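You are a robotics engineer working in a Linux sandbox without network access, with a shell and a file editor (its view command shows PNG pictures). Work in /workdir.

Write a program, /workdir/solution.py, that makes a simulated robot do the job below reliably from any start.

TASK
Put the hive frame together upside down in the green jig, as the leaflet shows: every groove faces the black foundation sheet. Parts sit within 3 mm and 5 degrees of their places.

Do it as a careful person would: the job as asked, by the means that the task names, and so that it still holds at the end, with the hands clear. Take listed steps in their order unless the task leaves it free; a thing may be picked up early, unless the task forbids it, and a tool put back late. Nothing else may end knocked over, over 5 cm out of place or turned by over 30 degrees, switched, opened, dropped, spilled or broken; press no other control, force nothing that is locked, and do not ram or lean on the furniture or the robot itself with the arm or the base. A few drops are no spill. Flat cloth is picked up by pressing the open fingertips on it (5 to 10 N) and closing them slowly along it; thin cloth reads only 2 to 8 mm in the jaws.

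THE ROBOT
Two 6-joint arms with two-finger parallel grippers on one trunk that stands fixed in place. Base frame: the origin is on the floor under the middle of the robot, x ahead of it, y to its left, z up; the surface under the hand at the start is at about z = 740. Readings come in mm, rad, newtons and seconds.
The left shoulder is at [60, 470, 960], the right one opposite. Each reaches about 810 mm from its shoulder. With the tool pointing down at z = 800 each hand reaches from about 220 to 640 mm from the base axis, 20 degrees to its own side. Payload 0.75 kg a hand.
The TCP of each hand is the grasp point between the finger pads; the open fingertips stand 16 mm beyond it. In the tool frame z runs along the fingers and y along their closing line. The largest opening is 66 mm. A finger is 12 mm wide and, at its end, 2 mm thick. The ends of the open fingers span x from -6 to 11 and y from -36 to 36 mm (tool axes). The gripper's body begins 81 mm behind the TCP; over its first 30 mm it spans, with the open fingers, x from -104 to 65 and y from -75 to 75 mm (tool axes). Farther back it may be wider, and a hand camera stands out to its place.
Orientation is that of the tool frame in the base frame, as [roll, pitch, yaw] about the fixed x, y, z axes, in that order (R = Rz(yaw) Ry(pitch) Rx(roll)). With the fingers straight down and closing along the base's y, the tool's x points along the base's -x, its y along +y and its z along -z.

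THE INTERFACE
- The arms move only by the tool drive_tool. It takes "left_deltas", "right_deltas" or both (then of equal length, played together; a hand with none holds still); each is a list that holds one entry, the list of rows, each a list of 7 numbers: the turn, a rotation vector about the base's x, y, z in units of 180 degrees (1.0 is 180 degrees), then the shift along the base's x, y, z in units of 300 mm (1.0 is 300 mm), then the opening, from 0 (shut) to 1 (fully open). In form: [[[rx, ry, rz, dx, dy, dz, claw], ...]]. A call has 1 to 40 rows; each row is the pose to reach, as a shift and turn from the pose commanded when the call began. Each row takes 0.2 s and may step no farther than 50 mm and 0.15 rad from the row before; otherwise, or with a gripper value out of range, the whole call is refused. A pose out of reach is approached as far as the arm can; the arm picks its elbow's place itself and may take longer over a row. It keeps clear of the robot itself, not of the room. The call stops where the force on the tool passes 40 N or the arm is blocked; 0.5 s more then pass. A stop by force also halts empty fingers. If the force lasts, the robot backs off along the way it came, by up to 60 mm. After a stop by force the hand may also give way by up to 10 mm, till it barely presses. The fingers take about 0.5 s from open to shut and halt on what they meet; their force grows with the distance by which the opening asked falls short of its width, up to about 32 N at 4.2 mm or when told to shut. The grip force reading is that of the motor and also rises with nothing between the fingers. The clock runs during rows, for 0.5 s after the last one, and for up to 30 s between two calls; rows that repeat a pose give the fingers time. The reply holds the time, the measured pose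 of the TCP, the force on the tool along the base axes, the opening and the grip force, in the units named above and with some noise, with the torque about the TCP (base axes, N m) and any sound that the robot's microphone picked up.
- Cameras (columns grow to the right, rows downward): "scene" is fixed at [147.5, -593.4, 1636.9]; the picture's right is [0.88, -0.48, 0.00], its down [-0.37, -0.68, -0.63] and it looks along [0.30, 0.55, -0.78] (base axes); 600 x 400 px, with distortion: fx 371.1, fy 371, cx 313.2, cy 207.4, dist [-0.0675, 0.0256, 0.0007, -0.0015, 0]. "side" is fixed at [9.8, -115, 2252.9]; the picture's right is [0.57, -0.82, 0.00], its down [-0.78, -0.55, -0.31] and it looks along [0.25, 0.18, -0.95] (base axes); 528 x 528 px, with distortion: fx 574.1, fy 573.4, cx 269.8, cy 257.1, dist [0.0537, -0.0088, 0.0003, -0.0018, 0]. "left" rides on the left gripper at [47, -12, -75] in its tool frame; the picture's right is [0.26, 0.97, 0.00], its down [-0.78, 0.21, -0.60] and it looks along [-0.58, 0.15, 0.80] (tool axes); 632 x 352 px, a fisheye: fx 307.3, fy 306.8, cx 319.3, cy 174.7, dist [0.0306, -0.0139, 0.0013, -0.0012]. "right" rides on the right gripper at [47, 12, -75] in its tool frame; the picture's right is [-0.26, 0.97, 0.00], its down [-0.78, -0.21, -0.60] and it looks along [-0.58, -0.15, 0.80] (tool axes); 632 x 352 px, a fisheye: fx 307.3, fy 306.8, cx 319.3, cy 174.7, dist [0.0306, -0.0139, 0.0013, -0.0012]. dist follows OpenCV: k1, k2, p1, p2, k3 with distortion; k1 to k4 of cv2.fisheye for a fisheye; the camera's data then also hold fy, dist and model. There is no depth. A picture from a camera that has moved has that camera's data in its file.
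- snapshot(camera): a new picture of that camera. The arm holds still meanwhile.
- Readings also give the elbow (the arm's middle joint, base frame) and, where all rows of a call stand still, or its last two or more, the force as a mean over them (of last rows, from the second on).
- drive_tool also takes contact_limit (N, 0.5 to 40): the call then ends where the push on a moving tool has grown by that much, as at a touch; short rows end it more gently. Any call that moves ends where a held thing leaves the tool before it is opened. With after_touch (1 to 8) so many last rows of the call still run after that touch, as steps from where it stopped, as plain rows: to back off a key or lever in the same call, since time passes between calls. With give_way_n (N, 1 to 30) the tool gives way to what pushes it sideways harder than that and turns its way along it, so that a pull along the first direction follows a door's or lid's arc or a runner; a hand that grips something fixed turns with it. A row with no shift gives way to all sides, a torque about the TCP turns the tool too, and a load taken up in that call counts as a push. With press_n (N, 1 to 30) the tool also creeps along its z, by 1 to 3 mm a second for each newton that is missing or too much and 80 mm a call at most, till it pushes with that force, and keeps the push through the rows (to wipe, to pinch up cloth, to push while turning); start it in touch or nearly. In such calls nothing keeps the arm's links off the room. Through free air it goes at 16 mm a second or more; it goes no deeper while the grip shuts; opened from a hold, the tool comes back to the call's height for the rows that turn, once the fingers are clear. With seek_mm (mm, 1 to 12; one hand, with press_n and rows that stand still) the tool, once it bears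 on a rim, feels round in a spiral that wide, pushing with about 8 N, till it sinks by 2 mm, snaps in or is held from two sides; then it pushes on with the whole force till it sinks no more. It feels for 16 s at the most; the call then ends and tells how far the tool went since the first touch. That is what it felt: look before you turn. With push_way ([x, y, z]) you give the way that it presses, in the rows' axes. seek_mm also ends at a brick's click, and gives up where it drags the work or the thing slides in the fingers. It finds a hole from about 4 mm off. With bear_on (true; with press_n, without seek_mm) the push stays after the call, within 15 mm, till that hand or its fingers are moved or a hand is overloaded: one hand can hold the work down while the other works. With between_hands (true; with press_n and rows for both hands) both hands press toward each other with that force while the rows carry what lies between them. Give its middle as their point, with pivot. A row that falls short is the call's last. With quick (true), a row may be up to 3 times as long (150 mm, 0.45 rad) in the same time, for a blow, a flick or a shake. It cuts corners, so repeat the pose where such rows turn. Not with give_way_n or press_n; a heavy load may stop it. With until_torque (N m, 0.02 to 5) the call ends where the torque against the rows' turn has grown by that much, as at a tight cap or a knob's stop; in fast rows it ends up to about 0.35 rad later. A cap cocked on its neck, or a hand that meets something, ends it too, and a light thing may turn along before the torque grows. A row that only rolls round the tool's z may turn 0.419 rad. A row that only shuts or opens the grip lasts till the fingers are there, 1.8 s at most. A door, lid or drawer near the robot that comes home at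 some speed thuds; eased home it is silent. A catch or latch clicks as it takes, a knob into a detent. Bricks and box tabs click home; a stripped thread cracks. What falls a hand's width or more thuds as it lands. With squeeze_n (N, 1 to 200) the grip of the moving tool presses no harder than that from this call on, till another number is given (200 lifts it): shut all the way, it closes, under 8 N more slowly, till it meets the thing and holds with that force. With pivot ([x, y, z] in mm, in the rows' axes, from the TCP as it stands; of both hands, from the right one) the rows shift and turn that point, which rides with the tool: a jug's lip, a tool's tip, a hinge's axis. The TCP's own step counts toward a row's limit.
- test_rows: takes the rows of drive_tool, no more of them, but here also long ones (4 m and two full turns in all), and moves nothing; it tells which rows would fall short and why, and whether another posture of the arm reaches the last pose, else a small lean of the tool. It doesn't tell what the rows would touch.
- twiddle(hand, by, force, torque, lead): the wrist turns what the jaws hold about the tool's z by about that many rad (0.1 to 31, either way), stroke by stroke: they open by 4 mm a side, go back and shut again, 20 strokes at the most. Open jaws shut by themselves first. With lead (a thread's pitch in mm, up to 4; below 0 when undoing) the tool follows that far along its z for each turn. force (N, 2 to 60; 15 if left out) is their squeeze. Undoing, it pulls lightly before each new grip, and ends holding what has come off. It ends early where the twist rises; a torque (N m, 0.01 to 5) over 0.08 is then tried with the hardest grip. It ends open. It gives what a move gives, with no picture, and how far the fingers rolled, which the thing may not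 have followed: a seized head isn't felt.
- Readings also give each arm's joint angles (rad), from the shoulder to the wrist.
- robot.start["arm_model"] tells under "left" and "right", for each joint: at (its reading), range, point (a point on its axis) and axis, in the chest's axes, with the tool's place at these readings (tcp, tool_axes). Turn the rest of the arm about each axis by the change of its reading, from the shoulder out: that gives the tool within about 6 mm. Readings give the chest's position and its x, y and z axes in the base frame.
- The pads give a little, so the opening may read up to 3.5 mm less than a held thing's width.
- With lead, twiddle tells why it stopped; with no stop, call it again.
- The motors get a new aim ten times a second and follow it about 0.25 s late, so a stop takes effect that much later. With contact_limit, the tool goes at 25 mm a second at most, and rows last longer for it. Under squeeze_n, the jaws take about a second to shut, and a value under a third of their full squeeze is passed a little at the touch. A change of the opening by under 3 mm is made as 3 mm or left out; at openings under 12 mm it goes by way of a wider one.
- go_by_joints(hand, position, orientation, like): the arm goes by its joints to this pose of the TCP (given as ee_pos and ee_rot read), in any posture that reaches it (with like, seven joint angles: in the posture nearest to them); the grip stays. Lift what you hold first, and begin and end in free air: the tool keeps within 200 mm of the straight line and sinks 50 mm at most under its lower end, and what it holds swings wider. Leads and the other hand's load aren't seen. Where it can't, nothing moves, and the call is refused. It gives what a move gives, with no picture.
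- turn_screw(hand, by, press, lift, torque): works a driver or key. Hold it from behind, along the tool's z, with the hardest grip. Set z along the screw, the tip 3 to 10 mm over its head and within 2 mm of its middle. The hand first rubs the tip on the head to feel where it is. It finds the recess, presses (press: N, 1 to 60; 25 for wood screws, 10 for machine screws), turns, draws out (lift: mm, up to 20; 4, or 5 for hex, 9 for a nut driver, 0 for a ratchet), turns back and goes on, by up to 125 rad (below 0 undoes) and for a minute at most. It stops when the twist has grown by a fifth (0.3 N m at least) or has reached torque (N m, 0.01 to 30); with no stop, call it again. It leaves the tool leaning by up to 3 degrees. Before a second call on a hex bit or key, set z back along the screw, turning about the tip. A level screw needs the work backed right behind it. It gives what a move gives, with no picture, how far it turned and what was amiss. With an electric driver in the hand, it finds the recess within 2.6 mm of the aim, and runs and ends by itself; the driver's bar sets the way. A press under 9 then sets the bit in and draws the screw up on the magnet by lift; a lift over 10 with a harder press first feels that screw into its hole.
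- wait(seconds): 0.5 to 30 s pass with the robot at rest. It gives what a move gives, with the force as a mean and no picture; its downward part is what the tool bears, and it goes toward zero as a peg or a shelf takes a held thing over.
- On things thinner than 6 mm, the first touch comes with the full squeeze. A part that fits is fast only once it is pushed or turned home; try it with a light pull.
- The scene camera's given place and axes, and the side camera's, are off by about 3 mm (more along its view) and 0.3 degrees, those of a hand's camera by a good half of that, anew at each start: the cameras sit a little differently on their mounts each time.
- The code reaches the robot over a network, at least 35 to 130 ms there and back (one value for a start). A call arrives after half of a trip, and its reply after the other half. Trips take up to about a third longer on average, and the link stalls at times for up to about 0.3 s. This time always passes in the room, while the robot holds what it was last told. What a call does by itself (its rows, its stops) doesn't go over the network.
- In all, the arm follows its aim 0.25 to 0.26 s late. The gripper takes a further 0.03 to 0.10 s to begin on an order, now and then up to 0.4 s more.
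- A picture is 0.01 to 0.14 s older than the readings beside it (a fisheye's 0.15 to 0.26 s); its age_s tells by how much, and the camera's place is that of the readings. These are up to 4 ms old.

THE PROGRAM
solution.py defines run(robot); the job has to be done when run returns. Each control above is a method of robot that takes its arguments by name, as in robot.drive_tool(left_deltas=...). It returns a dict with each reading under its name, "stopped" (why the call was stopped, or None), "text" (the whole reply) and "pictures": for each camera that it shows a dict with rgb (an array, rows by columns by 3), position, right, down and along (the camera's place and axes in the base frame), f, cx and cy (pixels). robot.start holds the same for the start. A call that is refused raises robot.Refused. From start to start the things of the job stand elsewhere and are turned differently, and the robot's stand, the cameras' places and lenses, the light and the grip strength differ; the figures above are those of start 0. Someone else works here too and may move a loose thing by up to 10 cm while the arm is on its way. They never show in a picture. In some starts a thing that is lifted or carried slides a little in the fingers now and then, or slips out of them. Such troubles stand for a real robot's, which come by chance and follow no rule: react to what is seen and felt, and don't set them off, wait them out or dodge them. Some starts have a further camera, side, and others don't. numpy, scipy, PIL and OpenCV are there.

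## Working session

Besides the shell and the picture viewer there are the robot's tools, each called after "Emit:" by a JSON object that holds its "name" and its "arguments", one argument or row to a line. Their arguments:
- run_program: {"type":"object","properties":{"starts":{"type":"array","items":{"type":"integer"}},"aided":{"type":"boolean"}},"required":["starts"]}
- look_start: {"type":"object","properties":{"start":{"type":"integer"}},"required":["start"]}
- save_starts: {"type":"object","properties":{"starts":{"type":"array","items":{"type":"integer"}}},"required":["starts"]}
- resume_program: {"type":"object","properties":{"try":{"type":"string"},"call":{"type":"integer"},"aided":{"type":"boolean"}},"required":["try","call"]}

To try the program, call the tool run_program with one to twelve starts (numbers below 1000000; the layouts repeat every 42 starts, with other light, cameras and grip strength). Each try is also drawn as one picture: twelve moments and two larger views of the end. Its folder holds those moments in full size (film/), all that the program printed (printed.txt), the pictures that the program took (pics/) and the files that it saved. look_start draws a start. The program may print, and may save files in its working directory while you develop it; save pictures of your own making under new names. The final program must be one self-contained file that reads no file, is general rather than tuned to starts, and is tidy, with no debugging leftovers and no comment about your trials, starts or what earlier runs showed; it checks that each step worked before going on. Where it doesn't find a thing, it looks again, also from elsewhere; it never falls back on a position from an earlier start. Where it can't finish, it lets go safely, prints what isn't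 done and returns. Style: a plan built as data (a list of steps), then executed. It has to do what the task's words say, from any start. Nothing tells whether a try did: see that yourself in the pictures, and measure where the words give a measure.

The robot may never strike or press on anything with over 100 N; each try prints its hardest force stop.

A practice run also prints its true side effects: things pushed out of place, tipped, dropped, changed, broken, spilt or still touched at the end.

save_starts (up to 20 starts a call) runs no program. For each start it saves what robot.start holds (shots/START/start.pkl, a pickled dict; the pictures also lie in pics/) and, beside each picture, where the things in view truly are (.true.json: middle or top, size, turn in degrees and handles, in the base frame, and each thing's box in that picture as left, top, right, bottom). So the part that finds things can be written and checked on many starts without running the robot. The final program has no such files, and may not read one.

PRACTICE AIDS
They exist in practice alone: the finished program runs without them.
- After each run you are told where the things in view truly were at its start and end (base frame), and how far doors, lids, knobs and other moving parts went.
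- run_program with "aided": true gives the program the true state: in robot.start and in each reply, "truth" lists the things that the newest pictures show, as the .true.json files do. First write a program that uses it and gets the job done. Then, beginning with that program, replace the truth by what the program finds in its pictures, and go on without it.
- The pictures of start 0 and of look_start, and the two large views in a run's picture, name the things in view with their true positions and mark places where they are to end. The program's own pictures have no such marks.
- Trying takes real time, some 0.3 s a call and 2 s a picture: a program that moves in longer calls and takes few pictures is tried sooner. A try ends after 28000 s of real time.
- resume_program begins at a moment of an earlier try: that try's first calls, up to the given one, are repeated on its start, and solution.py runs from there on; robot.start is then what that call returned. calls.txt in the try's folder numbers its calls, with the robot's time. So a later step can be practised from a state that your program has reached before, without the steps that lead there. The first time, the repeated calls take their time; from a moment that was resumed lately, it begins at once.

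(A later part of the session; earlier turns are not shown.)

```bash
cd /workdir; cat dev/hooks.py dev/drops.py dev/dropcfg.py dev/brief.sh dev/sub.py; cat dev/fake.py
```

```text
# ===== development hooks =====
import pickle as _pk, time as _tm, copy as _cp, traceback as _tb
SAVE, FAKE = True, None
_LOG, _MOV, _D = [], [], [0]
_NOW = {"t": 0.0, "calls": 0}
np.set_printoptions(precision=2, suppress=True, linewidth=200)
import builtins as _bi
_TXT = []
def _note(*a):
    if FAKE: _bi.print(*a)
    else: _TXT.append(" ".join(map(str, a)))
def print(*a):
    if not FAKE: _bi.print(f"[{_NOW['t']:.0f} c{_NOW['calls']}]", *a)
    _note(*a)
def _say(*a): _note(f"[{_NOW['t']:6.1f} c{_NOW['calls']}]" + "  " * _D[0], *a)
def _brief(v):
    if isinstance(v, Grasps): return f"G(p={v.tool[..., :3, 3].round(0)} z={v.tool[..., :3, 2].round(1)} x={v.tool[..., :3, 0].round(1)} w={v.width} c={v.cost:.2f})"
    if isinstance(v, np.ndarray) and v.shape == (4, 4): return f"T{v[:3, 3].round(1)}"
    if isinstance(v, Way): return "Way(c=%.2f s=%.0f roll=%.2f drop=%.0f)" % v
    if isinstance(v, float): return f"{v:.1f}"
    if isinstance(v, tuple): return "(" + ", ".join(_brief(x) for x in v) + ")"
    if len(str(v)) > 80: return type(v).__name__
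    return str(v)
def _trace(cls, name):
    if not hasattr(cls, name): return
    f = getattr(cls, name)
    def g(self, *a, **k):
        _say(name, *[_brief(x) for x in a]); _D[0] += 1; t = _tm.process_time()
        try: r = f(self, *a, **k)
        finally: _D[0] -= 1
        if r is not None or name.startswith("choose"): _say(f"  {name} ->", _brief(r), f"({_tm.process_time() - t:.1f}s cpu)")
        return r
    setattr(cls, name, g)
_seated = Job.is_seated
def _seated2(self, part):
    s, t = self.offset_from(part, self.seat(part)); r = _seated(self, part)
    if norm(s) < 60: _say("seated?", part, r, s.round(1), "%.1f deg" % np.degrees(t))
    return r
Job.is_seated = _seated2
for _n in TRACED if "TRACED" in globals() else "find_group inspect locate choose_grasp choose_hand_over close_in let_go hand_over watch lower put park grip rediscover set_down stir height give_up check".split(): _trace(Job, _n)
_snap = Cell.snap
def _snap2(self, camera):
    real = self.robot.snapshot
    p = _snap(self, camera)
    return p
_develop = Cell.develop
def _develop2(self, camera, data):
    p = _develop(self, camera, data); p.id = len(_LOG)
    _LOG.append(dict(cam=camera, data=dict(data), t=_NOW["t"], call=_NOW["calls"], balls=p.balls, grey=p.grey, fits=[], known=list(self.known), held=dict(self.held),
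                     before={n: self.belief.relative((camera, "camera"), n) for n in self.known}, eye=self.belief.pose((camera, "camera")), joints=dict(self.belief.joints)))
    return p
Cell.develop = _develop2
_fit_shape = fit_shape
_FITS = []
def fit_shape(picture, shape, guess, covariance, others, rng):
    f = _fit_shape(picture, shape, guess, covariance, others, rng)
    _FITS.append(None if f is None else (f, surprise(f, guess, covariance)))
    return f
_measure = Cell.measure
def _measure2(self, camera, picture, name, *a, **k):
    _FITS.clear(); before = self.belief.relative((camera, "camera"), name)[0]
    r = _measure(self, camera, picture, name, *a, **k)
    after = self.belief.relative((camera, "camera"), name)[0]
    _LOG[picture.id]["fits"].append((name, r, list(_FITS)))
    _LOG[picture.id]["after"] = {n: self.belief.relative((camera, "camera"), n)[0] for n in self.known}
    if any(_FITS):
        m = [SHAPES[name].middle]
        _say(f"  #{picture.id} {camera} {name}: {r}", " | ".join(f"n{f.seen:.0f} m{f.matched:.2f} f{f.filled:.2f} s{s:.0f}" for f, s in filter(None, _FITS)),
             "moved", (apply(after, m) - apply(before, m))[0].round(1), f"g{self.grooves.get(name, 0):.1f}" if name in self.grooves else "")
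    return r
Cell.measure = _measure2
_weigh = Cell.weigh_groove
def _weigh2(self, name, evidence):
    if evidence < 0: _say("  GROOVE against", name, "%.1f" % evidence, "FLIP" if self.grooves[name] + evidence < 0 else "")
    _weigh(self, name, evidence)
Cell.weigh_groove = _weigh2
_creep = Cell.creep
def _off(self, hand, T, point): return ((self.belief.pose(hand) - T) @ np.r_[point, 1])[:3]
def _creep2(self, hand, T, onward, point=np.zeros(3), *a, **k):
    c = _NOW["calls"]; _TR.clear(); _TR.append((T, point))
    try: r = _creep(self, hand, T, onward, point, *a, **k)
    finally: tr = _TR[1:]; _TR.clear()
    _say("creep", hand, r, "q3 %.2f" % self.belief.joints[hand][2], "turn", np.degrees(untwist(self.belief.pose(hand) @ inv(T))[:3]).round(1), " ".join(tr[-14:]))
    return r
Cell.creep = _creep2
_TR = []
_follow = Cell.follow
def _follow2(self, hand, *a, **k):
    r = _follow(self, hand, *a, **k)
    if _TR: _TR.append("(%.1f %.1f %.0f)" % tuple(_off(self, hand, *_TR[0])))
    return r
Cell.follow = _follow2
class _Spy:
    def __init__(self, robot): self._r = robot; self.start = robot.start; self.Refused = robot.Refused
    def __getattr__(self, name):
        f = getattr(self._r, name)
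        def g(**k):
            o = f(**k); _NOW["calls"] += 1; _NOW["t"] = o.get("t", _NOW["t"])
            if name != "snapshot":
                _MOV.append(dict(name=name, args=k, call=_NOW["calls"], read={a: b for a, b in o.items() if a != "pictures"}))
                x = [l for l in o["text"].split("\n") if l and not any(l.startswith(p) for p in ("t:", "left_", "right_", "chest", "right joints", "left joints"))]
                if x or o["stopped"]: _say("** ", name, list(k), x, o["stopped"])
            elif o.get("truth"): _MOV.append(dict(name=name, call=_NOW["calls"], truth=o["truth"]))
            return o
        return g
_init = Cell.__init__
def _init2(self, robot):
    global JOB
    JOB = self; _init(self, robot)
Cell.__init__ = _init2
_run = run
def run(robot):
    _LOG.clear(); _MOV.clear(); _TXT.clear(); _NOW.update(t=0.0, calls=0)
    try: _run(_Spy(robot))
    except Exception: print(_tb.format_exc())
    finally:
        b = JOB.belief
        for n in JOB.known: _note("END", n, apply(b.pose(n), [SHAPES[n].middle])[0].round(1), apply(b.relative("jig", n)[0], [SHAPES[n].middle])[0].round(1) if "jig" in JOB.known else "")
        for h in HANDS: _note("END", h, np.degrees(b.x[b.slot[h, "offset"]]).round(2), np.degrees(b.x[b.slot[h, "sag"]]).round(2))
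        import resource; _note("END peak MB", resource.getrusage(0).ru_maxrss >> 10, "cpu", round(_tm.process_time()))
        if SAVE:
            open("trace.txt", "w").write("\n".join(_TXT) + "\n")
            for e in _LOG: e["fits"] = [(n, r, [None if f is None else (tuple(f[0]), f[1]) for f in fs]) for n, r, fs in e["fits"]]
            _pk.dump(_LOG, open("log.pkl", "wb")); _pk.dump(_MOV, open("mov.pkl", "wb"))

# ===== development only: let parts fall on purpose, to practise the recovery =====
DROP_PARTS = DROP_PARTS if "DROP_PARTS" in globals() else {"top bar": 0.4, "end bar A": 0.75, "end bar B": 0.75, "bottom bar": 0.7}
_DR = {}
_order = Cell.order
def _order2(self, control, **k):
    if not _DR:
        g = np.random.default_rng(int(abs(sum(self.robot.start["left_ee_pos"]) * 1000)) + DROP_SEED)
        _DR.update(plan={p: int(g.choice([4, 7, 10, 14, 18, 24, 30]) + g.integers(3)) for p, c in DROP_PARTS.items() if g.random() < c})
        _say("DROP plan", _DR["plan"])
    if control == "drive_tool":
        key, = k; hand = key.split("_")[0]; part = self.held.get(hand)
        if part in _DR["plan"]:
            rows = k[key][0]; n = _DR["plan"][part]
            if n >= len(rows): _DR["plan"][part] -= len(rows)
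            else:
                del _DR["plan"][part]
                w = (self.arms[hand].opening + 14) / 66
                rows = rows[:n] + [rows[n][:6] + [w]] * 4 + [rows[n]] * 4
                r = _order(self, control, **{key: [rows[-40:]]}); r["stopped"] = "dropped on purpose"
                print("DROPPED", part, hand, r[hand + "_ee_pos"], r[hand + "_opening"])
                return r
    return _order(self, control, **k)
Cell.order = _order2
DROP_SEED = 0
#!/bin/bash
# brief.sh run_start [width]
grep -v "#" /workdir/runs/$1/trace.txt | grep -vE "^END|(watch|inspect|grip|lower|is_seated|find_group) ->.*True|-> None|choose_hand_over [lr]|choose_grasp [tebs]|find_group|  grip " | sed -E 's/ +/ /g' | cut -c1-${2:-200}
import glob
def P(k): return glob.glob(f'/workdir/src/{k}_*.py')[0] if len(k)==1 else k
def sub(k, old, new, count=1):
    path=P(k);s=open(path).read()
    assert s.count(old)==count, (path, old, s.count(old))
    open(path,'w').write(s.replace(old,new))
def between(k, a, b, new):
    """replace from the start of a up to the start of b"""
    path=P(k);s=open(path).read()
    assert s.count(a)==1,(a,s.count(a))
    i=s.index(a);j=len(s) if b is None else s.index(b,i+1)
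    open(path,'w').write(s[:i]+new+s[j:])
"""Offline stand-in robot (kinematics + simple rendering), for bug hunting only."""
import sys, pickle, json, time, os
sys.path.insert(0,'/workdir/dev')
import numpy as np, cv2
import core as C
from core import *
class Refused(Exception): pass
def layout(n):
    th={}
    for cam in ('scene','side','left','right'):
        f=f'/workdir/shots/{n}/pics/000_{cam}.true.json'
        if os.path.exists(f):
            for t in json.load(open(f))['things']: th[t['name']]=t
    jx,jy,_=pickle.load(open('/workdir/dev/jigs.pkl','rb'))[n]
    P={}
    def grp(g,x,y,yaw):
        for name,l in GROUPS[g].items(): P[name]=pose((x,y,740),about(Z,np.radians(yaw)))@l
    grp('jig',540 if jx<565 else 590,jy,90)
    def via(g,t,dy): grp(g,*(np.array(t['centre'][:2])+(about(Z,np.radians(t['yaw']))@[0,-dy,0])[:2]),t['yaw'])
    if 'frame bottom bar' in th: via('rest',th['frame bottom bar'],30)
    else: grp('rest',520,-330,-90)
    via('rack',th['foundation sheet'],35)
    rng=np.random.default_rng(n)
    t=th.get('hive frame leaflet') or dict(centre=[P['jig'][0,3]+rng.uniform(165,250),jy+rng.uniform(-100,100)],yaw=rng.uniform(-95,-83));c=np.array(t['centre'][:2])+(about(Z,np.radians(t['yaw']))@[0,-96,0])[:2];grp('leaflet',*c,t['yaw'])
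    return P
COL=np.array([(50,130,50),(135,80,45),(215,195,150),(38,36,38),(235,230,225)],float)
class Fake:
    Refused=Refused
    def __init__(s,n,seed=0,render=True):
        s.rng=np.random.default_rng(seed+n);s.P=layout(n);s.t=0;s.npic=0;s.ncall=0
        st=pickle.load(open(f'/workdir/shots/{n}/start.pkl','rb'));s.data=st['pictures']
        s.q={h:inverse(h,tool_reading(st,h)) for h in HANDS};s.cmd={h:forward(h,s.q[h]) for h in HANDS}
        s.off={h:s.rng.normal(size=6)*[.015,.012,.015,.025,.025,.025] for h in HANDS}
        s.open={h:66. for h in HANDS};s.hold={};s.rays={}
        s.mount={h:inv(tool_reading(st,h))@camera_pose(s.data[h]) for h in HANDS}
        s.camerr={c:twist(s.rng.normal(size=6)*([.003]*3+[1.2]*3 if c in HANDS else [.004]*3+[3]*3)) for c in s.data}
        s.start=s.reply();s.start['pictures']={c:s.pic(c) for c in s.data};s.worst={}
    def tool(s,h): return forward(h,s.q[h]+s.off[h])
    def reply(s,text='',stopped=None):
        o=dict(t=s.t,text=text,stopped=stopped,pictures={})
        for h in HANDS:
            T=forward(h,s.q[h]);o[h+'_ee_pos']=np.round(T[:3,3],1).tolist();o[h+'_ee_rot']=np.round(Rotation.from_matrix(T[:3,:3]).as_euler('xyz'),3).tolist()
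            o[h+'_opening']=s.open[h];o[h+'_wrist_force']=[0,0,0];o[h+'_finger_force']=0;o[h+'_moment']=[0,0,0]
        return o
    def pic(s,c):
        d=dict(s.data[c]);L=Lens(d)
        if c in HANDS:
            R=forward(c,s.q[c])@s.mount[c];T=s.tool(c)@s.mount[c]@s.camerr[c]
            d.update(position=np.round(R[:3,3],1).tolist(),right=np.round(R[:3,0],3).tolist(),down=np.round(R[:3,1],3).tolist(),along=np.round(R[:3,2],3).tolist())
        else: T=camera_pose(d)@s.camerr[c]
        if c not in s.rays: s.rays[c]=L.rays(L.pixels(1).reshape(-1,2).astype(float))
        rays=s.rays[c];dep,col,nor,idx=cast([(SHAPES[n],inv(T)@p) for n,p in s.P.items()],rays)
        im=np.tile([105.,100,100],(len(rays),1));hit=col>=0
        sh=0.75+0.25*(nor@T[:3,:3].T@unit(np.array([-.5,.3,.8])));im[hit]=(COL[col]*sh[:,None])[hit]
        for k,(n,p) in enumerate(s.P.items()):
            if n in KINDS and KINDS[n].groove:
                m=idx==k;loc=apply(inv(p)@T,rays[m]*dep[m,None]);g=KINDS[n].groove;ac=np.cross(np.eye(3)[g.along],g.facing)
                im[np.flatnonzero(m)[(np.abs(loc@ac)<2.9)&((loc-SHAPES[n].middle)@g.facing>-1)]]*=.75
        balls=moved(inv(T),np.vstack([moved(s.tool(h),finger_balls(s.open[h])) if h==c else arm_balls(h,s.q[h]+s.off[h],gripper_balls(s.open[h])) for h in HANDS]))
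        rf=rays.astype(np.float32)
        for b in balls:
            if b[2]<-b[3]: continue
            al=rf@b[:3].astype(np.float32);m=(al>0)&(al*al>b[:3]@b[:3]-b[3]**2)&(al-b[3]<dep);im[m]=30
        im=cv2.GaussianBlur(im.reshape(*L.size[::-1],3),(0,0),.7)+s.rng.normal(size=(*L.size[::-1],3))*2
        d['rgb']=np.clip(im,0,255).astype(np.uint8);return d
    def snapshot(s,camera):
        s.npic+=1;s.t+=.2;return dict(pictures={camera:s.pic(camera)},text='',stopped=None)
    def step(s,h,T):
        c=inverse(h,T);c=c+Arm.SAG*gravity_lever(h,c)*1.1+s.rng.normal(size=6)*[.0004,.0004,.0004,.001,.001,.001]
        s.q[h]=np.clip(s.q[h],c-Arm.PLAY*1.1,c+Arm.PLAY*1.1)
        if h in s.hold and len(s.hold)==1: n,L=s.hold[h];s.P[n]=s.tool(h)@L
        heldn=[v[0] for v in s.hold.values()]
        b=arm_balls(h,s.q[h]+s.off[h],gripper_balls(s.open[h]))
        for n,sol in [('furn',FURNITURE)]+[(n,(p,SHAPES[n].boxes)) for n,p in s.P.items()]:
            if n in heldn and s.open[h]<45 and h in s.hold or n==getattr(s,'justlet',None): continue
            g=gaps(b,[sol]).min()
            if g<0 and g<s.worst.get((h,n),0)-1: s.worst[h,n]=g;print(f'   !! {h} arm in {n} {g:.1f}')
        o=OTHER[h];g=ball_gaps(b,arm_balls(o,s.q[o]+s.off[o],gripper_balls(s.open[o]))).min()
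        if g<2: print(f'   !! arms touch {g:.1f}')
        if h in s.hold:
            n=s.hold[h][0];pts=apply(s.P[n],SHAPES[n].points[::3])
            for m,p in s.P.items():
                if m==n: continue
                loc=apply(inv(p),pts);loc=loc[box_distance(loc,np.array([SHAPES[m].low,SHAPES[m].high]))<0]
                if len(loc):
                    g=min((loc@pl[:,:3].T+pl[:,3]).max(1).min() for pl in SHAPES[m].planes)
                    if g<-.8 and g<s.worst.get((n,m),0)-.5: s.worst[n,m]=g;print(f'   !! {n} in {m} {g:.1f}')
    def jaws(s,h,w):
        if w<s.open[h] and h not in s.hold and w<1:
            s.open[h]=0
            for n in KINDS:
                L=inv(s.tool(h))@s.P[n];p=apply(L,SHAPES[n].grid(3));m=(np.abs(p[:,0]-2)<7)&(p[:,2]<16)&(p[:,2]>-20)&(np.abs(p[:,1])<33)
                if m.any():
                    k=np.abs(L[1,:3]).argmax();nr=L[:3,k]*np.sign(L[1,k]);c=p[m].mean(0)
                    print(f'   grip {h} {n}: off {c[1]:.1f} mm, tilt {np.degrees(np.arccos(nr[1])):.1f}')
                    L=pose(c*[1,0,1])@twist(np.r_[np.cross(nr,[0,1,0]),0,0,0])@pose(-c)@L
                    s.hold[h]=(n,L);s.open[h]=(28.4 if n in END_BARS and k==0 else (SHAPES[n].high-SHAPES[n].low)[k])-.6;break
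        elif h in s.hold:
            if w>s.open[h]:
                n,_=s.hold.pop(h);s.open[h]=w
                if not s.hold:
                    L=inv(s.P['jig'])@s.P[n];mid=apply(L,[SHAPES[n].middle])[0]
                    z={'top bar':0,'sheet':SHEET_Z,'bottom bar':NOTCH_Z}.get(n,0)+SHAPES[n].middle[2]
                    print(f'   let go {n} at',mid.round(1),'drop',round(mid[2]-z,1),'tilt',np.degrees(np.arccos(min(1,abs(L[2,2])))).round(1))
                    s.P[n]=lift(z-mid[2])@s.P[n]
        else: s.open[h]=w
    def drive_tool(s,left_deltas=None,right_deltas=None,**kw):
        s.ncall+=1
        for h,d in (('left',left_deltas),('right',right_deltas)):
            if d is None: continue
            rows=np.array(d[0]);assert 1<=len(rows)<=40;T0=s.cmd[h];prev=T0
            Ts=[pose(T0[:3,3]+r[3:6]*300,Rotation.from_rotvec(r[:3]*np.pi).as_matrix()@T0[:3,:3]) for r in rows]
            for T,r in zip(Ts,rows):
                x=untwist(inv(prev)@T);prev=T
                if norm(x[:3])>.15 or norm(x[3:])>50 or not 0<=r[6]<=1: raise Refused(f'step {x}')
            for T,r in zip(Ts,rows):
                s.jaws(h,r[6]*66);s.step(h,T);s.cmd[h]=T;s.t+=.2
        s.t+=.6;return s.reply()
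    def go_by_joints(s,hand,position,orientation,like=None):
        s.cmd[hand]=pose(position,Rotation.from_euler('xyz',orientation).as_matrix());s.step(hand,s.cmd[hand]);s.t+=1;return s.reply()
    def wait(s,seconds): s.t+=seconds;return s.reply()
if __name__=='__main__':
    exec(open('/workdir/dev/hooks.py').read(),C.__dict__)
    for n in map(int,sys.argv[1:]):
        print('=== start',n);r=Fake(n);t=time.time();C.FAKE=r;os.makedirs(f"/workdir/runs/099_start{n}",exist_ok=True);os.chdir(f"/workdir/runs/099_start{n}")
        C.run(r);print(f'start {n}: sim {r.t:.0f}s pics {r.npic} calls {r.ncall} cpu {time.time()-t:.0f}s')
```

```bash
cd /workdir; dev/brief.sh 021_start25 170 | sed -n '/sheet/,$p' | tail -n +1 | head -120; cat runs/021_start25/printed.txt | tail -30
```

```text
[ 570.4 c258] locate sheet
[ 570.4 c258] inspect left sheet
[ 578.6 c260] choose_grasp -> (left, G(p=[-47. -0. 129.] z=[ 0.9 0. -0.5] x=[0.5 0. 0.9] w=3.0 c=0.59)) (5.7s cpu)
[ 578.6 c260] close_in left sheet G(p=[-47. -0. 129.] z=[ 0.9 0. -0.5] x=[0.5 0. 0.9] w=3.0 c=0.59) 0.0
[ 610.1 c272] creep left True q3 1.70 turn [-0.2 0. -0. ] (-13.0 36.6 25) (-12.0 33.1 20) (-10.4 28.6 17) (-8.3 23.4 15) (-6.9 19.0 12) (-5.4 14.8 9) (-4.2 10.0 6) (-2.2 
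[ 614.5 c274] ** drive_tool ['left_deltas'] ['stopped in row 9 (left hand): the held thing left the tool; the commanded pose is now the measured one'] stopped in row 9 (l
Trying to slide in the sheet: the sheet left the left hand.
[ 614.5 c274] locate sheet
[ 614.5 c274] rediscover sheet
[ 614.5 c274] park right
[ 641.0 c286] inspect left sheet
[ 658.5 c291] inspect -> False (1.2s cpu)
[ 658.5 c291] inspect left sheet
[ 662.9 c293] inspect -> False (0.9s cpu)
[ 662.9 c293] inspect left sheet
[ 681.4 c301] choose_grasp -> (right, G(p=[68. -0. 12.] z=[-0.9 0. 0.5] x=[-0.5 0. -0.9] w=3.0 c=0.85)) (6.6s cpu)
[ 681.4 c301] close_in right sheet G(p=[68. -0. 12.] z=[-0.9 0. 0.5] x=[-0.5 0. -0.9] w=3.0 c=0.85) 0.0
[ 715.6 c314] creep right True q3 0.79 turn [ 0.5 -0.3 -0. ] (1.1 -38.0 20) (-0.9 -33.1 19) (-0.3 -27.8 15) (1.4 -23.2 13) (1.3 -18.2 10) (-0.2 -13.0 8) (-0.8 -8.1 4) (1.
[ 717.3 c315] let_go right 3.0
Trying to slide in the sheet: the right hand missed the sheet.
[ 721.9 c317] locate sheet
[ 721.9 c317] inspect left sheet
[ 721.9 c318] inspect -> False (0.7s cpu)
[ 721.9 c318] rediscover sheet
[ 721.9 c318] park right
[ 733.4 c326] inspect left sheet
[ 754.6 c334] choose_grasp -> (left, G(p=[ 47. -0. 129.] z=[-0.9 0. -0.5] x=[-0.5 0. 0.9] w=3.0 c=0.59)) (6.7s cpu)
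[ 754.6 c334] close_in left sheet G(p=[ 47. -0. 129.] z=[-0.9 0. -0.5] x=[-0.5 0. 0.9] w=3.0 c=0.59) 0.0
Trying to slide in the sheet: the sheet is not where it was.
[ 770.4 c336] locate sheet
[ 770.4 c336] inspect left sheet
[ 796.8 c344] choose_grasp -> (left, G(p=[ 47. -0. 129.] z=[-0.9 0. -0.5] x=[-0.5 0. 0.9] w=3.0 c=0.59)) (6.6s cpu)
[ 796.8 c344] close_in left sheet G(p=[ 47. -0. 129.] z=[-0.9 0. -0.5] x=[-0.5 0. 0.9] w=3.0 c=0.59) 0.0
[ 829.4 c356] creep left True q3 2.26 turn [0.3 0.1 0.3] (7.2 -37.3 22) (5.3 -32.6 18) (4.7 -28.2 15) (4.1 -22.2 14) (3.9 -17.9 11) (2.2 -12.9 7) (0.9 -7.6 4) (0.7 -1.6 1
[ 831.1 c357] let_go left 3.0
Trying to slide in the sheet: the left hand missed the sheet.
[ 835.2 c359] locate sheet
[ 835.2 c359] inspect left sheet
[ 840.2 c362] inspect -> False (0.7s cpu)
[ 840.2 c362] rediscover sheet
[ 840.2 c362] park right
[ 850.2 c370] inspect left sheet
[ 869.1 c378] choose_grasp -> (left, G(p=[-52. -0. 132.] z=[ 0.9 0. -0.5] x=[-0.5 0. -0.9] w=3.0 c=0.74)) (6.4s cpu)
[ 869.1 c378] close_in left sheet G(p=[-52. -0. 132.] z=[ 0.9 0. -0.5] x=[-0.5 0. -0.9] w=3.0 c=0.74) 0.0
Trying to slide in the sheet: the sheet is not where it was.
[ 880.9 c380] locate sheet
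[ 880.9 c380] inspect left sheet
[ 886.3 c382] inspect -> False (0.8s cpu)
[ 886.3 c382] rediscover sheet
[ 886.3 c382] park right
[ 896.6 c391] inspect left sheet
[ 903.2 c393] inspect -> False (0.9s cpu)
[ 903.2 c393] inspect left sheet
[ 925.1 c401] choose_grasp -> (left, G(p=[-51. -0. 133.] z=[ 0.8 0. -0.6] x=[0.6 0. 0.8] w=3.0 c=0.74)) (6.3s cpu)
[ 925.1 c401] close_in left sheet G(p=[-51. -0. 133.] z=[ 0.8 0. -0.6] x=[0.6 0. 0.8] w=3.0 c=0.74) 0.0
[ 960.0 c413] creep left True q3 2.08 turn [ 0.1 0.1 -0.1] (5.7 -33.8 30) (5.4 -30.8 27) (3.9 -26.1 21) (3.1 -20.8 18) (2.3 -16.0 13) (2.0 -11.1 10) (1.8 -7.2 5) (-0.0 -2
[ 961.6 c414] let_go left 3.0
Trying to slide in the sheet: the left hand missed the sheet.
[ 965.8 c416] locate sheet
[ 965.8 c416] inspect left sheet
[ 971.1 c419] inspect -> False (0.8s cpu)
[ 971.1 c419] rediscover sheet
[ 971.1 c419] park right
[ 982.0 c427] inspect left sheet
[ 990.9 c429] inspect -> False (0.9s cpu)
Trying to slide in the sheet: the sheet was not found.
[ 990.9 c429] give_up
[ 990.9 c429] park left
[ 998.0 c430] park right
Not done: slide in the sheet; set the bottom bar on top; check the frame; take the hands away.
[87 c39] DROPPED top bar right [415.7, -299.8, 802.7] 0.0
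[87 c39] Trying to lay in the top bar: the top bar left the right hand.
[614 c274] Trying to slide in the sheet: the sheet left the left hand.
[722 c317] Trying to slide in the sheet: the right hand missed the sheet.
[770 c336] Trying to slide in the sheet: the sheet is not where it was.
[835 c359] Trying to slide in the sheet: the left hand missed the sheet.
[881 c380] Trying to slide in the sheet: the sheet is not where it was.
[966 c416] Trying to slide in the sheet: the left hand missed the sheet.
[991 c429] Trying to slide in the sheet: the sheet was not found.
[1000 c431] Not done: slide in the sheet; set the bottom bar on top; check the frame; take the hands away.
```

```bash
cd /workdir; dev/brief.sh 021_start21 170 | sed -n '/DROPPED end/,$p' | head -150
```

```text
DROPPED end bar A left [432.8, 335.8, 880.5] 9.0
Trying to stand the left end bar on it: the left arm was stopped.
[ 216.8 c100] put left end bar A Way(c=0.01 s=0 roll=0.00 drop=0)
[ 224.9 c103] watch right end bar A 0.5 4
[ 241.6 c112] lower left end bar A Way(c=0.00 s=0 roll=0.00 drop=0)
[ 241.6 c112] creep left True q3 1.59 turn [ 6. 7.3 -1.9] 
[ 281.2 c123] creep left False q3 1.62 turn [ 2.9 -1. 1.6] (8.0 20.7 35) (11.4 21.8 32) (12.2 23.0 29) (12.5 21.6 23) (12.8 25.0 18) (14.1 24.8 15) (15.9 24.9 14) (16.4 2
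[ 281.2 c124] watch right end bar A 1.0 2
[ 287.4 c128] height end bar A
[ 287.4 c128] height -> 22.4 (0.0s cpu)
[ 287.4 c128] stir left
[ 312.8 c133] creep left False q3 1.63 turn [ 3.3 -1.1 2. ] (9.2 24.0 15) (12.7 24.0 15) (13.8 23.1 15) (15.3 23.8 14)
[ 312.8 c134] watch right end bar A 1.0 2
[ 326.4 c138] height end bar A
[ 326.4 c138] height -> 25.4 (0.0s cpu)
[ 326.4 c138] stir left
[ 356.3 c144] creep left False q3 1.57 turn [ 2.8 -1.3 3.3] (10.1 24.9 19) (14.1 24.8 18) (15.3 26.0 18) (16.6 25.7 18) (17.7 25.7 17)
[ 356.3 c145] watch right end bar A 1.0 2
[ 369.7 c150] height end bar A
[ 369.7 c150] height -> 16.4 (0.0s cpu)
[ 369.7 c150] stir left
[ 375.6 c151] lower -> False (4.6s cpu)
Trying to stand the left end bar on it: the end bar A did not go in.
[ 378.8 c152] put left end bar A Way(c=0.28 s=0 roll=0.00 drop=0)
[ 380.2 c154] watch right end bar A 0.5 4
[ 398.5 c162] lower left end bar A Way(c=0.11 s=0 roll=0.00 drop=0)
[ 411.9 c168] creep left True q3 1.59 turn [-0.1 -0. 0. ] (-0.2 -0.2 25) (-0.5 0.1 20) (0.9 -0.9 16) (0.4 -0.3 11) (-0.7 0.9 5) (-0.2 0.3 -0)
[ 435.6 c182] creep left True q3 1.52 turn [-0.2 -0.2 0. ] (1.4 -0.1 58) (0.2 0.7 54) (0.3 -0.4 49) (0.3 -0.2 42) (-1.0 0.3 37) (-0.6 -0.2 31) (-1.0 0.4 25) (-0.0 0.7 18)
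[ 435.6 c183] watch right end bar A 1.0 2
[ 446.9 c187] height end bar A
[ 446.9 c187] height -> 0.3 (0.0s cpu)
[ 446.9 c187] height end bar A
[ 446.9 c187] height -> 0.3 (0.0s cpu)
[ 446.9 c187] let_go left 9.6
[ 451.1 c190] watch right end bar A 0.5 3
[ 462.9 c196] seated? end bar A True [-0. -0. 0.1] 0.6 deg
[ 462.9 c196] locate end bar B
[ 462.9 c196] inspect left end bar B
[ 470.8 c199] inspect -> False (1.3s cpu)
[ 470.8 c199] rediscover end bar B
[ 470.8 c199] park right
[ 492.9 c208] inspect left end bar B
[ 498.0 c210] choose_grasp -> (left, G(p=[ -0. -1. 142.] z=[ 0. 0.3 -0.9] x=[0. 0.9 0.3] w=28.4 c=0.15)) (1.3s cpu)
[ 498.0 c210] close_in left end bar B G(p=[ -0. -1. 142.] z=[ 0. 0.3 -0.9] x=[0. 0.9 0.3] w=28.4 c=0.15) 0
[ 523.7 c222] creep left True q3 1.83 turn [ 0.2 0.2 -0.1] (-14.5 -5.2 41) (-11.4 -4.8 37) (-10.3 -3.4 32) (-9.1 -3.7 25) (-7.1 -3.0 19) (-4.7 -2.4 15) (-2.8 -1.0 9) (-0.
[ 527.6 c225] choose_hand_over -> (G(p=[-0. 2. 80.] z=[ 0. -1. -0.2] x=[ 0. 0.2 -1. ] w=28.4 c=0.01), T[417.5 94. 826.2]) (0.4s cpu)
[ 527.6 c225] hand_over left end bar B G(p=[-0. 2. 80.] z=[ 0. -1. -0.2] x=[ 0. 0.2 -1. ] w=28.4 c=0.01) T[417.5 94. 826.2]
DROPPED end bar B left [407.8, 218.6, 987.6] 0.0
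Trying to stand the right end bar on it: the end bar B left the left hand.
[ 531.6 c226] locate end bar B
[ 531.6 c226] rediscover end bar B
[ 531.6 c226] park right
[ 546.9 c237] inspect left end bar B
[ 553.9 c239] inspect -> False (0.6s cpu)
[ 553.9 c239] inspect left end bar B
[ 561.9 c241] inspect -> False (1.0s cpu)
[ 561.9 c241] inspect left end bar B
[ 568.3 c243] inspect -> False (0.7s cpu)
Trying to stand the right end bar on it: the end bar B was not found.
[ 568.3 c243] locate end bar B
[ 568.3 c243] rediscover end bar B
[ 568.3 c243] park right
[ 586.4 c252] inspect left end bar B
[ 598.2 c254] GROOVE against end bar B -0.8 FLIP
[ 601.5 c256] GROOVE against end bar B -1.0 FLIP
[ 608.5 c260] choose_grasp -> (left, G(p=[ -0. -1. 142.] z=[ 0. 0.6 -0.8] x=[ 0. -0.8 -0.6] w=28.4 c=0.15)) (1.2s cpu)
[ 608.5 c260] close_in left end bar B G(p=[ -0. -1. 142.] z=[ 0. 0.6 -0.8] x=[ 0. -0.8 -0.6] w=28.4 c=0.15) 0
[ 631.1 c272] creep left True q3 2.06 turn [-0.1 0.1 -0. ] (-27.5 -1.2 34) (-24.6 -1.6 29) (-20.9 -1.1 24) (-15.9 -0.6 20) (-12.2 -1.2 15) (-8.7 -0.5 10) (-4.6 0.0 6) (-0
[ 635.0 c275] choose_hand_over -> (G(p=[-0. 2. 80.] z=[ 0. -1. -0.2] x=[ 0. 0.2 -1. ] w=28.4 c=0.01), T[423.4 -66.2 837.9]) (0.5s cpu)
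[ 635.0 c275] hand_over left end bar B G(p=[-0. 2. 80.] z=[ 0. -1. -0.2] x=[ 0. 0.2 -1. ] w=28.4 c=0.01) T[423.4 -66.2 837.9]
[ 640.9 c276] inspect right end bar B
[ 657.8 c282] close_in right end bar B G(p=[-0. 2. 80.] z=[ 0. -1. -0.2] x=[ 0. 0.2 -1. ] w=28.4 c=0.01)
[ 687.3 c295] creep right True q3 1.44 turn [0.2 0.1 0.1] (12.1 -41.8 21) (10.6 -37.1 17) (10.0 -32.2 16) (8.3 -27.2 13) (6.5 -22.4 10) (5.6 -17.0 9) (3.6 -12.5 5) (1.9 -
[ 688.9 c296] let_go left 28.7
[ 692.9 c298] put right end bar B Way(c=0.01 s=0 roll=0.00 drop=0)
[ 696.0 c300] watch left end bar B 0.5 4
[ 714.2 c309] lower right end bar B Way(c=0.01 s=0 roll=0.00 drop=0)
[ 727.6 c316] creep right True q3 1.29 turn [-0. -0.1 0.1] (-0.9 -0.2 19) (0.3 0.5 15) (0.6 0.1 10) (-0.5 -0.2 3) (1.9 1.1 3) (0.7 0.7 1) (-1.0 -0.4 -1)
[ 740.7 c324] creep right False q3 1.28 turn [ 0.9 -1. 0.1] (0.4 -0.1 57) (0.2 -0.0 52) (0.7 0.2 50) (1.5 1.6 50) (1.5 1.9 49) (1.5 2.0 49)
[ 740.7 c325] watch left end bar B 1.0 2
[ 750.1 c329] height end bar B
[ 750.1 c329] height -> 48.1 (0.0s cpu)
[ 750.1 c329] stir right
[ 777.2 c339] creep right False q3 1.26 turn [ 1.1 -0.7 0.2] (0.4 -1.4 37) (0.1 0.6 34) (-0.2 1.9 30) (0.2 2.5 28) (0.2 2.7 26) (0.1 2.8 25) (0.4 2.8 24) (0.4 2.7 24) (0.
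[ 777.2 c340] watch left end bar B 1.0 2
[ 786.3 c344] height end bar B
[ 786.3 c344] height -> 20.5 (0.0s cpu)
[ 786.3 c344] stir right
[ 802.1 c349] creep right False q3 1.26 turn [ 1. -0.3 -0.3] (-1.9 -1.2 9) (2.5 1.1 9) (2.6 1.3 9) (2.8 1.5 9)
[ 802.1 c350] watch left end bar B 1.0 2
[ 809.3 c354] watch -> False (2.4s cpu)
[ 809.3 c354] height end bar B
[ 809.3 c354] height -> 8.8 (0.0s cpu)
[ 809.3 c354] stir right
[ 815.4 c355] lower -> False (8.4s cpu)
Trying to stand the right end bar on it: the end bar B did not go in.
[ 818.4 c356] put right end bar B Way(c=0.00 s=0 roll=0.00 drop=0)
[ 818.4 c356] park left
[ 825.4 c359] watch left end bar B 0.5 4
[ 845.8 c367] lower right end bar B Way(c=0.00 s=0 roll=0.00 drop=0)
[ 862.7 c376] creep right True q3 1.28 turn [ 0.2 -0.4 0.1] (0.0 0.0 31) (0.9 0.1 26) (0.2 -0.2 22) (-0.6 -0.3 14) (0.3 0.2 7) (-0.5 0.5 2) (-0.6 0.1 1) (0.9 0.7 2) (0.3 
[ 887.9 c390] creep right False q3 1.26 turn [ 1.4 -0.6 -0.3] (-0.9 -0.3 58) (1.0 0.5 54) (0.4 -0.1 48) (-0.1 0.1 42) (0.1 0.3 37) (1.1 0.6 33) (-1.2 -0.3 25) (1.4 0.4 19
[ 887.9 c391] watch left end bar B 1.0 2
[ 911.5 c397] watch -> False (2.8s cpu)
[ 911.5 c397] height end bar B
[ 911.5 c397] height -> 17.7 (0.0s cpu)
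[ 911.5 c397] stir right
[ 924.3 c401] creep right False q3 1.25 turn [ 1.5 -0.5 -0.3] (2.3 1.8 17) (2.9 2.1 18) (2.5 1.6 17)
[ 924.3 c402] watch left end bar B 1.0 2
[ 930.5 c406] watch -> False (2.8s cpu)
[ 930.5 c406] height end bar B
[ 930.5 c406] height -> 17.5 (0.0s cpu)
[ 930.5 c406] stir right
[ 943.1 c410] creep right False q3 1.25 turn [ 1. -0.3 -0.1] (0.9 1.4 18) (1.2 1.4 18) (1.3 1.6 18)
[ 943.1 c411] watch left end bar B 1.0 2
[ 950.5 c415] watch -> False (2.7s cpu)
[ 950.5 c415] height end bar B
[ 950.5 c415] height -> 17.7 (0.0s cpu)
[ 950.5 c415] stir right
[ 956.9 c416] lower -> False (9.5s cpu)
Trying to stand the right end bar on it: the end bar B did not go in.
[ 959.6 c417] put right end bar B Way(c=0.00 s=0 roll=0.00 drop=0)
[ 961.0 c419] watch left end bar B 0.5 4
[ 985.2 c427] watch -> False (6.1s cpu)
Trying to stand the right end bar on it: the end bar B was not seen in the right hand.
[ 985.2 c427] put right end bar B Way(c=0.00 s=0 roll=0.00 drop=0)
[ 985.2 c427] park left
[ 991.4 c430] watch left end bar B 0.5 4
[1016.5 c438] lower right end bar B Way(c=0.77 s=0 roll=0.00 drop=0)
[1039.1 c445] creep right True q3 1.06 turn [0.1 0.1 0.2] (1.2 0.1 24) (0.3 -0.2 19) (-0.1 -0.6 14) (0.0 0.2 9) (-0.6 1.0 4) (-0.7 0.1 -1)
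[1061.0 c457] creep right False q3 1.08 turn [ 1. -0.4 -0.2] (0.3 -0.6 57) (0.3 -0.1 53) (0.5 0.2 49) (0.0 0.7 44) (-0.1 0.4 38) (-0.6 0.5 31) (0.2 0.8 25) (1.7 1.7 25) (
[1061.0 c458] watch left end bar B 1.0 2
[1068.2 c462] height end bar B
[1068.2 c462] height -> 21.8 (0.0s cpu)
[1068.2 c462] stir right
[1082.6 c466] creep right False q3 1.08 turn [ 1.4 -0.6 0.3] (-0.2 8.8 21) (-0.2 6.9 21) (-0.1 6.8 21)
[1082.6 c467] watch left end bar B 1.0 2
[1090.5 c471] watch -> False (2.5s cpu)
[1090.5 c471] height end bar B
[1090.5 c471] height -> 21.3 (0.0s cpu)
[1090.5 c471] stir right
[1118.7 c480] creep right False q3 1.08 turn [ 1.6 -0.6 0. ] (1.4 0.9 16) (1.8 2.8 15) (0.3 5.7 14) (-0.7 6.1 13) (-1.0 6.8 12) (-0.3 6.9 12) (0.0 7.0 12) (0.8 7.2 12)
[1118.7 c481] watch left end bar B 1.0 2
[1129.3 c485] watch -> False (2.5s cpu)
[1129.3 c485] height end bar B
[1129.3 c485] height -> 12.2 (0.0s cpu)
[1129.3 c485] stir right
[1135.5 c486] lower -> False (8.7s cpu)
Trying to stand the right end bar on it: the end bar B did not go in.
[1138.5 c487] choose_hand_over -> (G(p=[-4. -0. 19.] z=[0.5 0. 0.9] x=[ 0.9 0. -0.5] w=9.6 c=0.31), T[361.8 -42.3 981.3]) (0.9s cpu)
```

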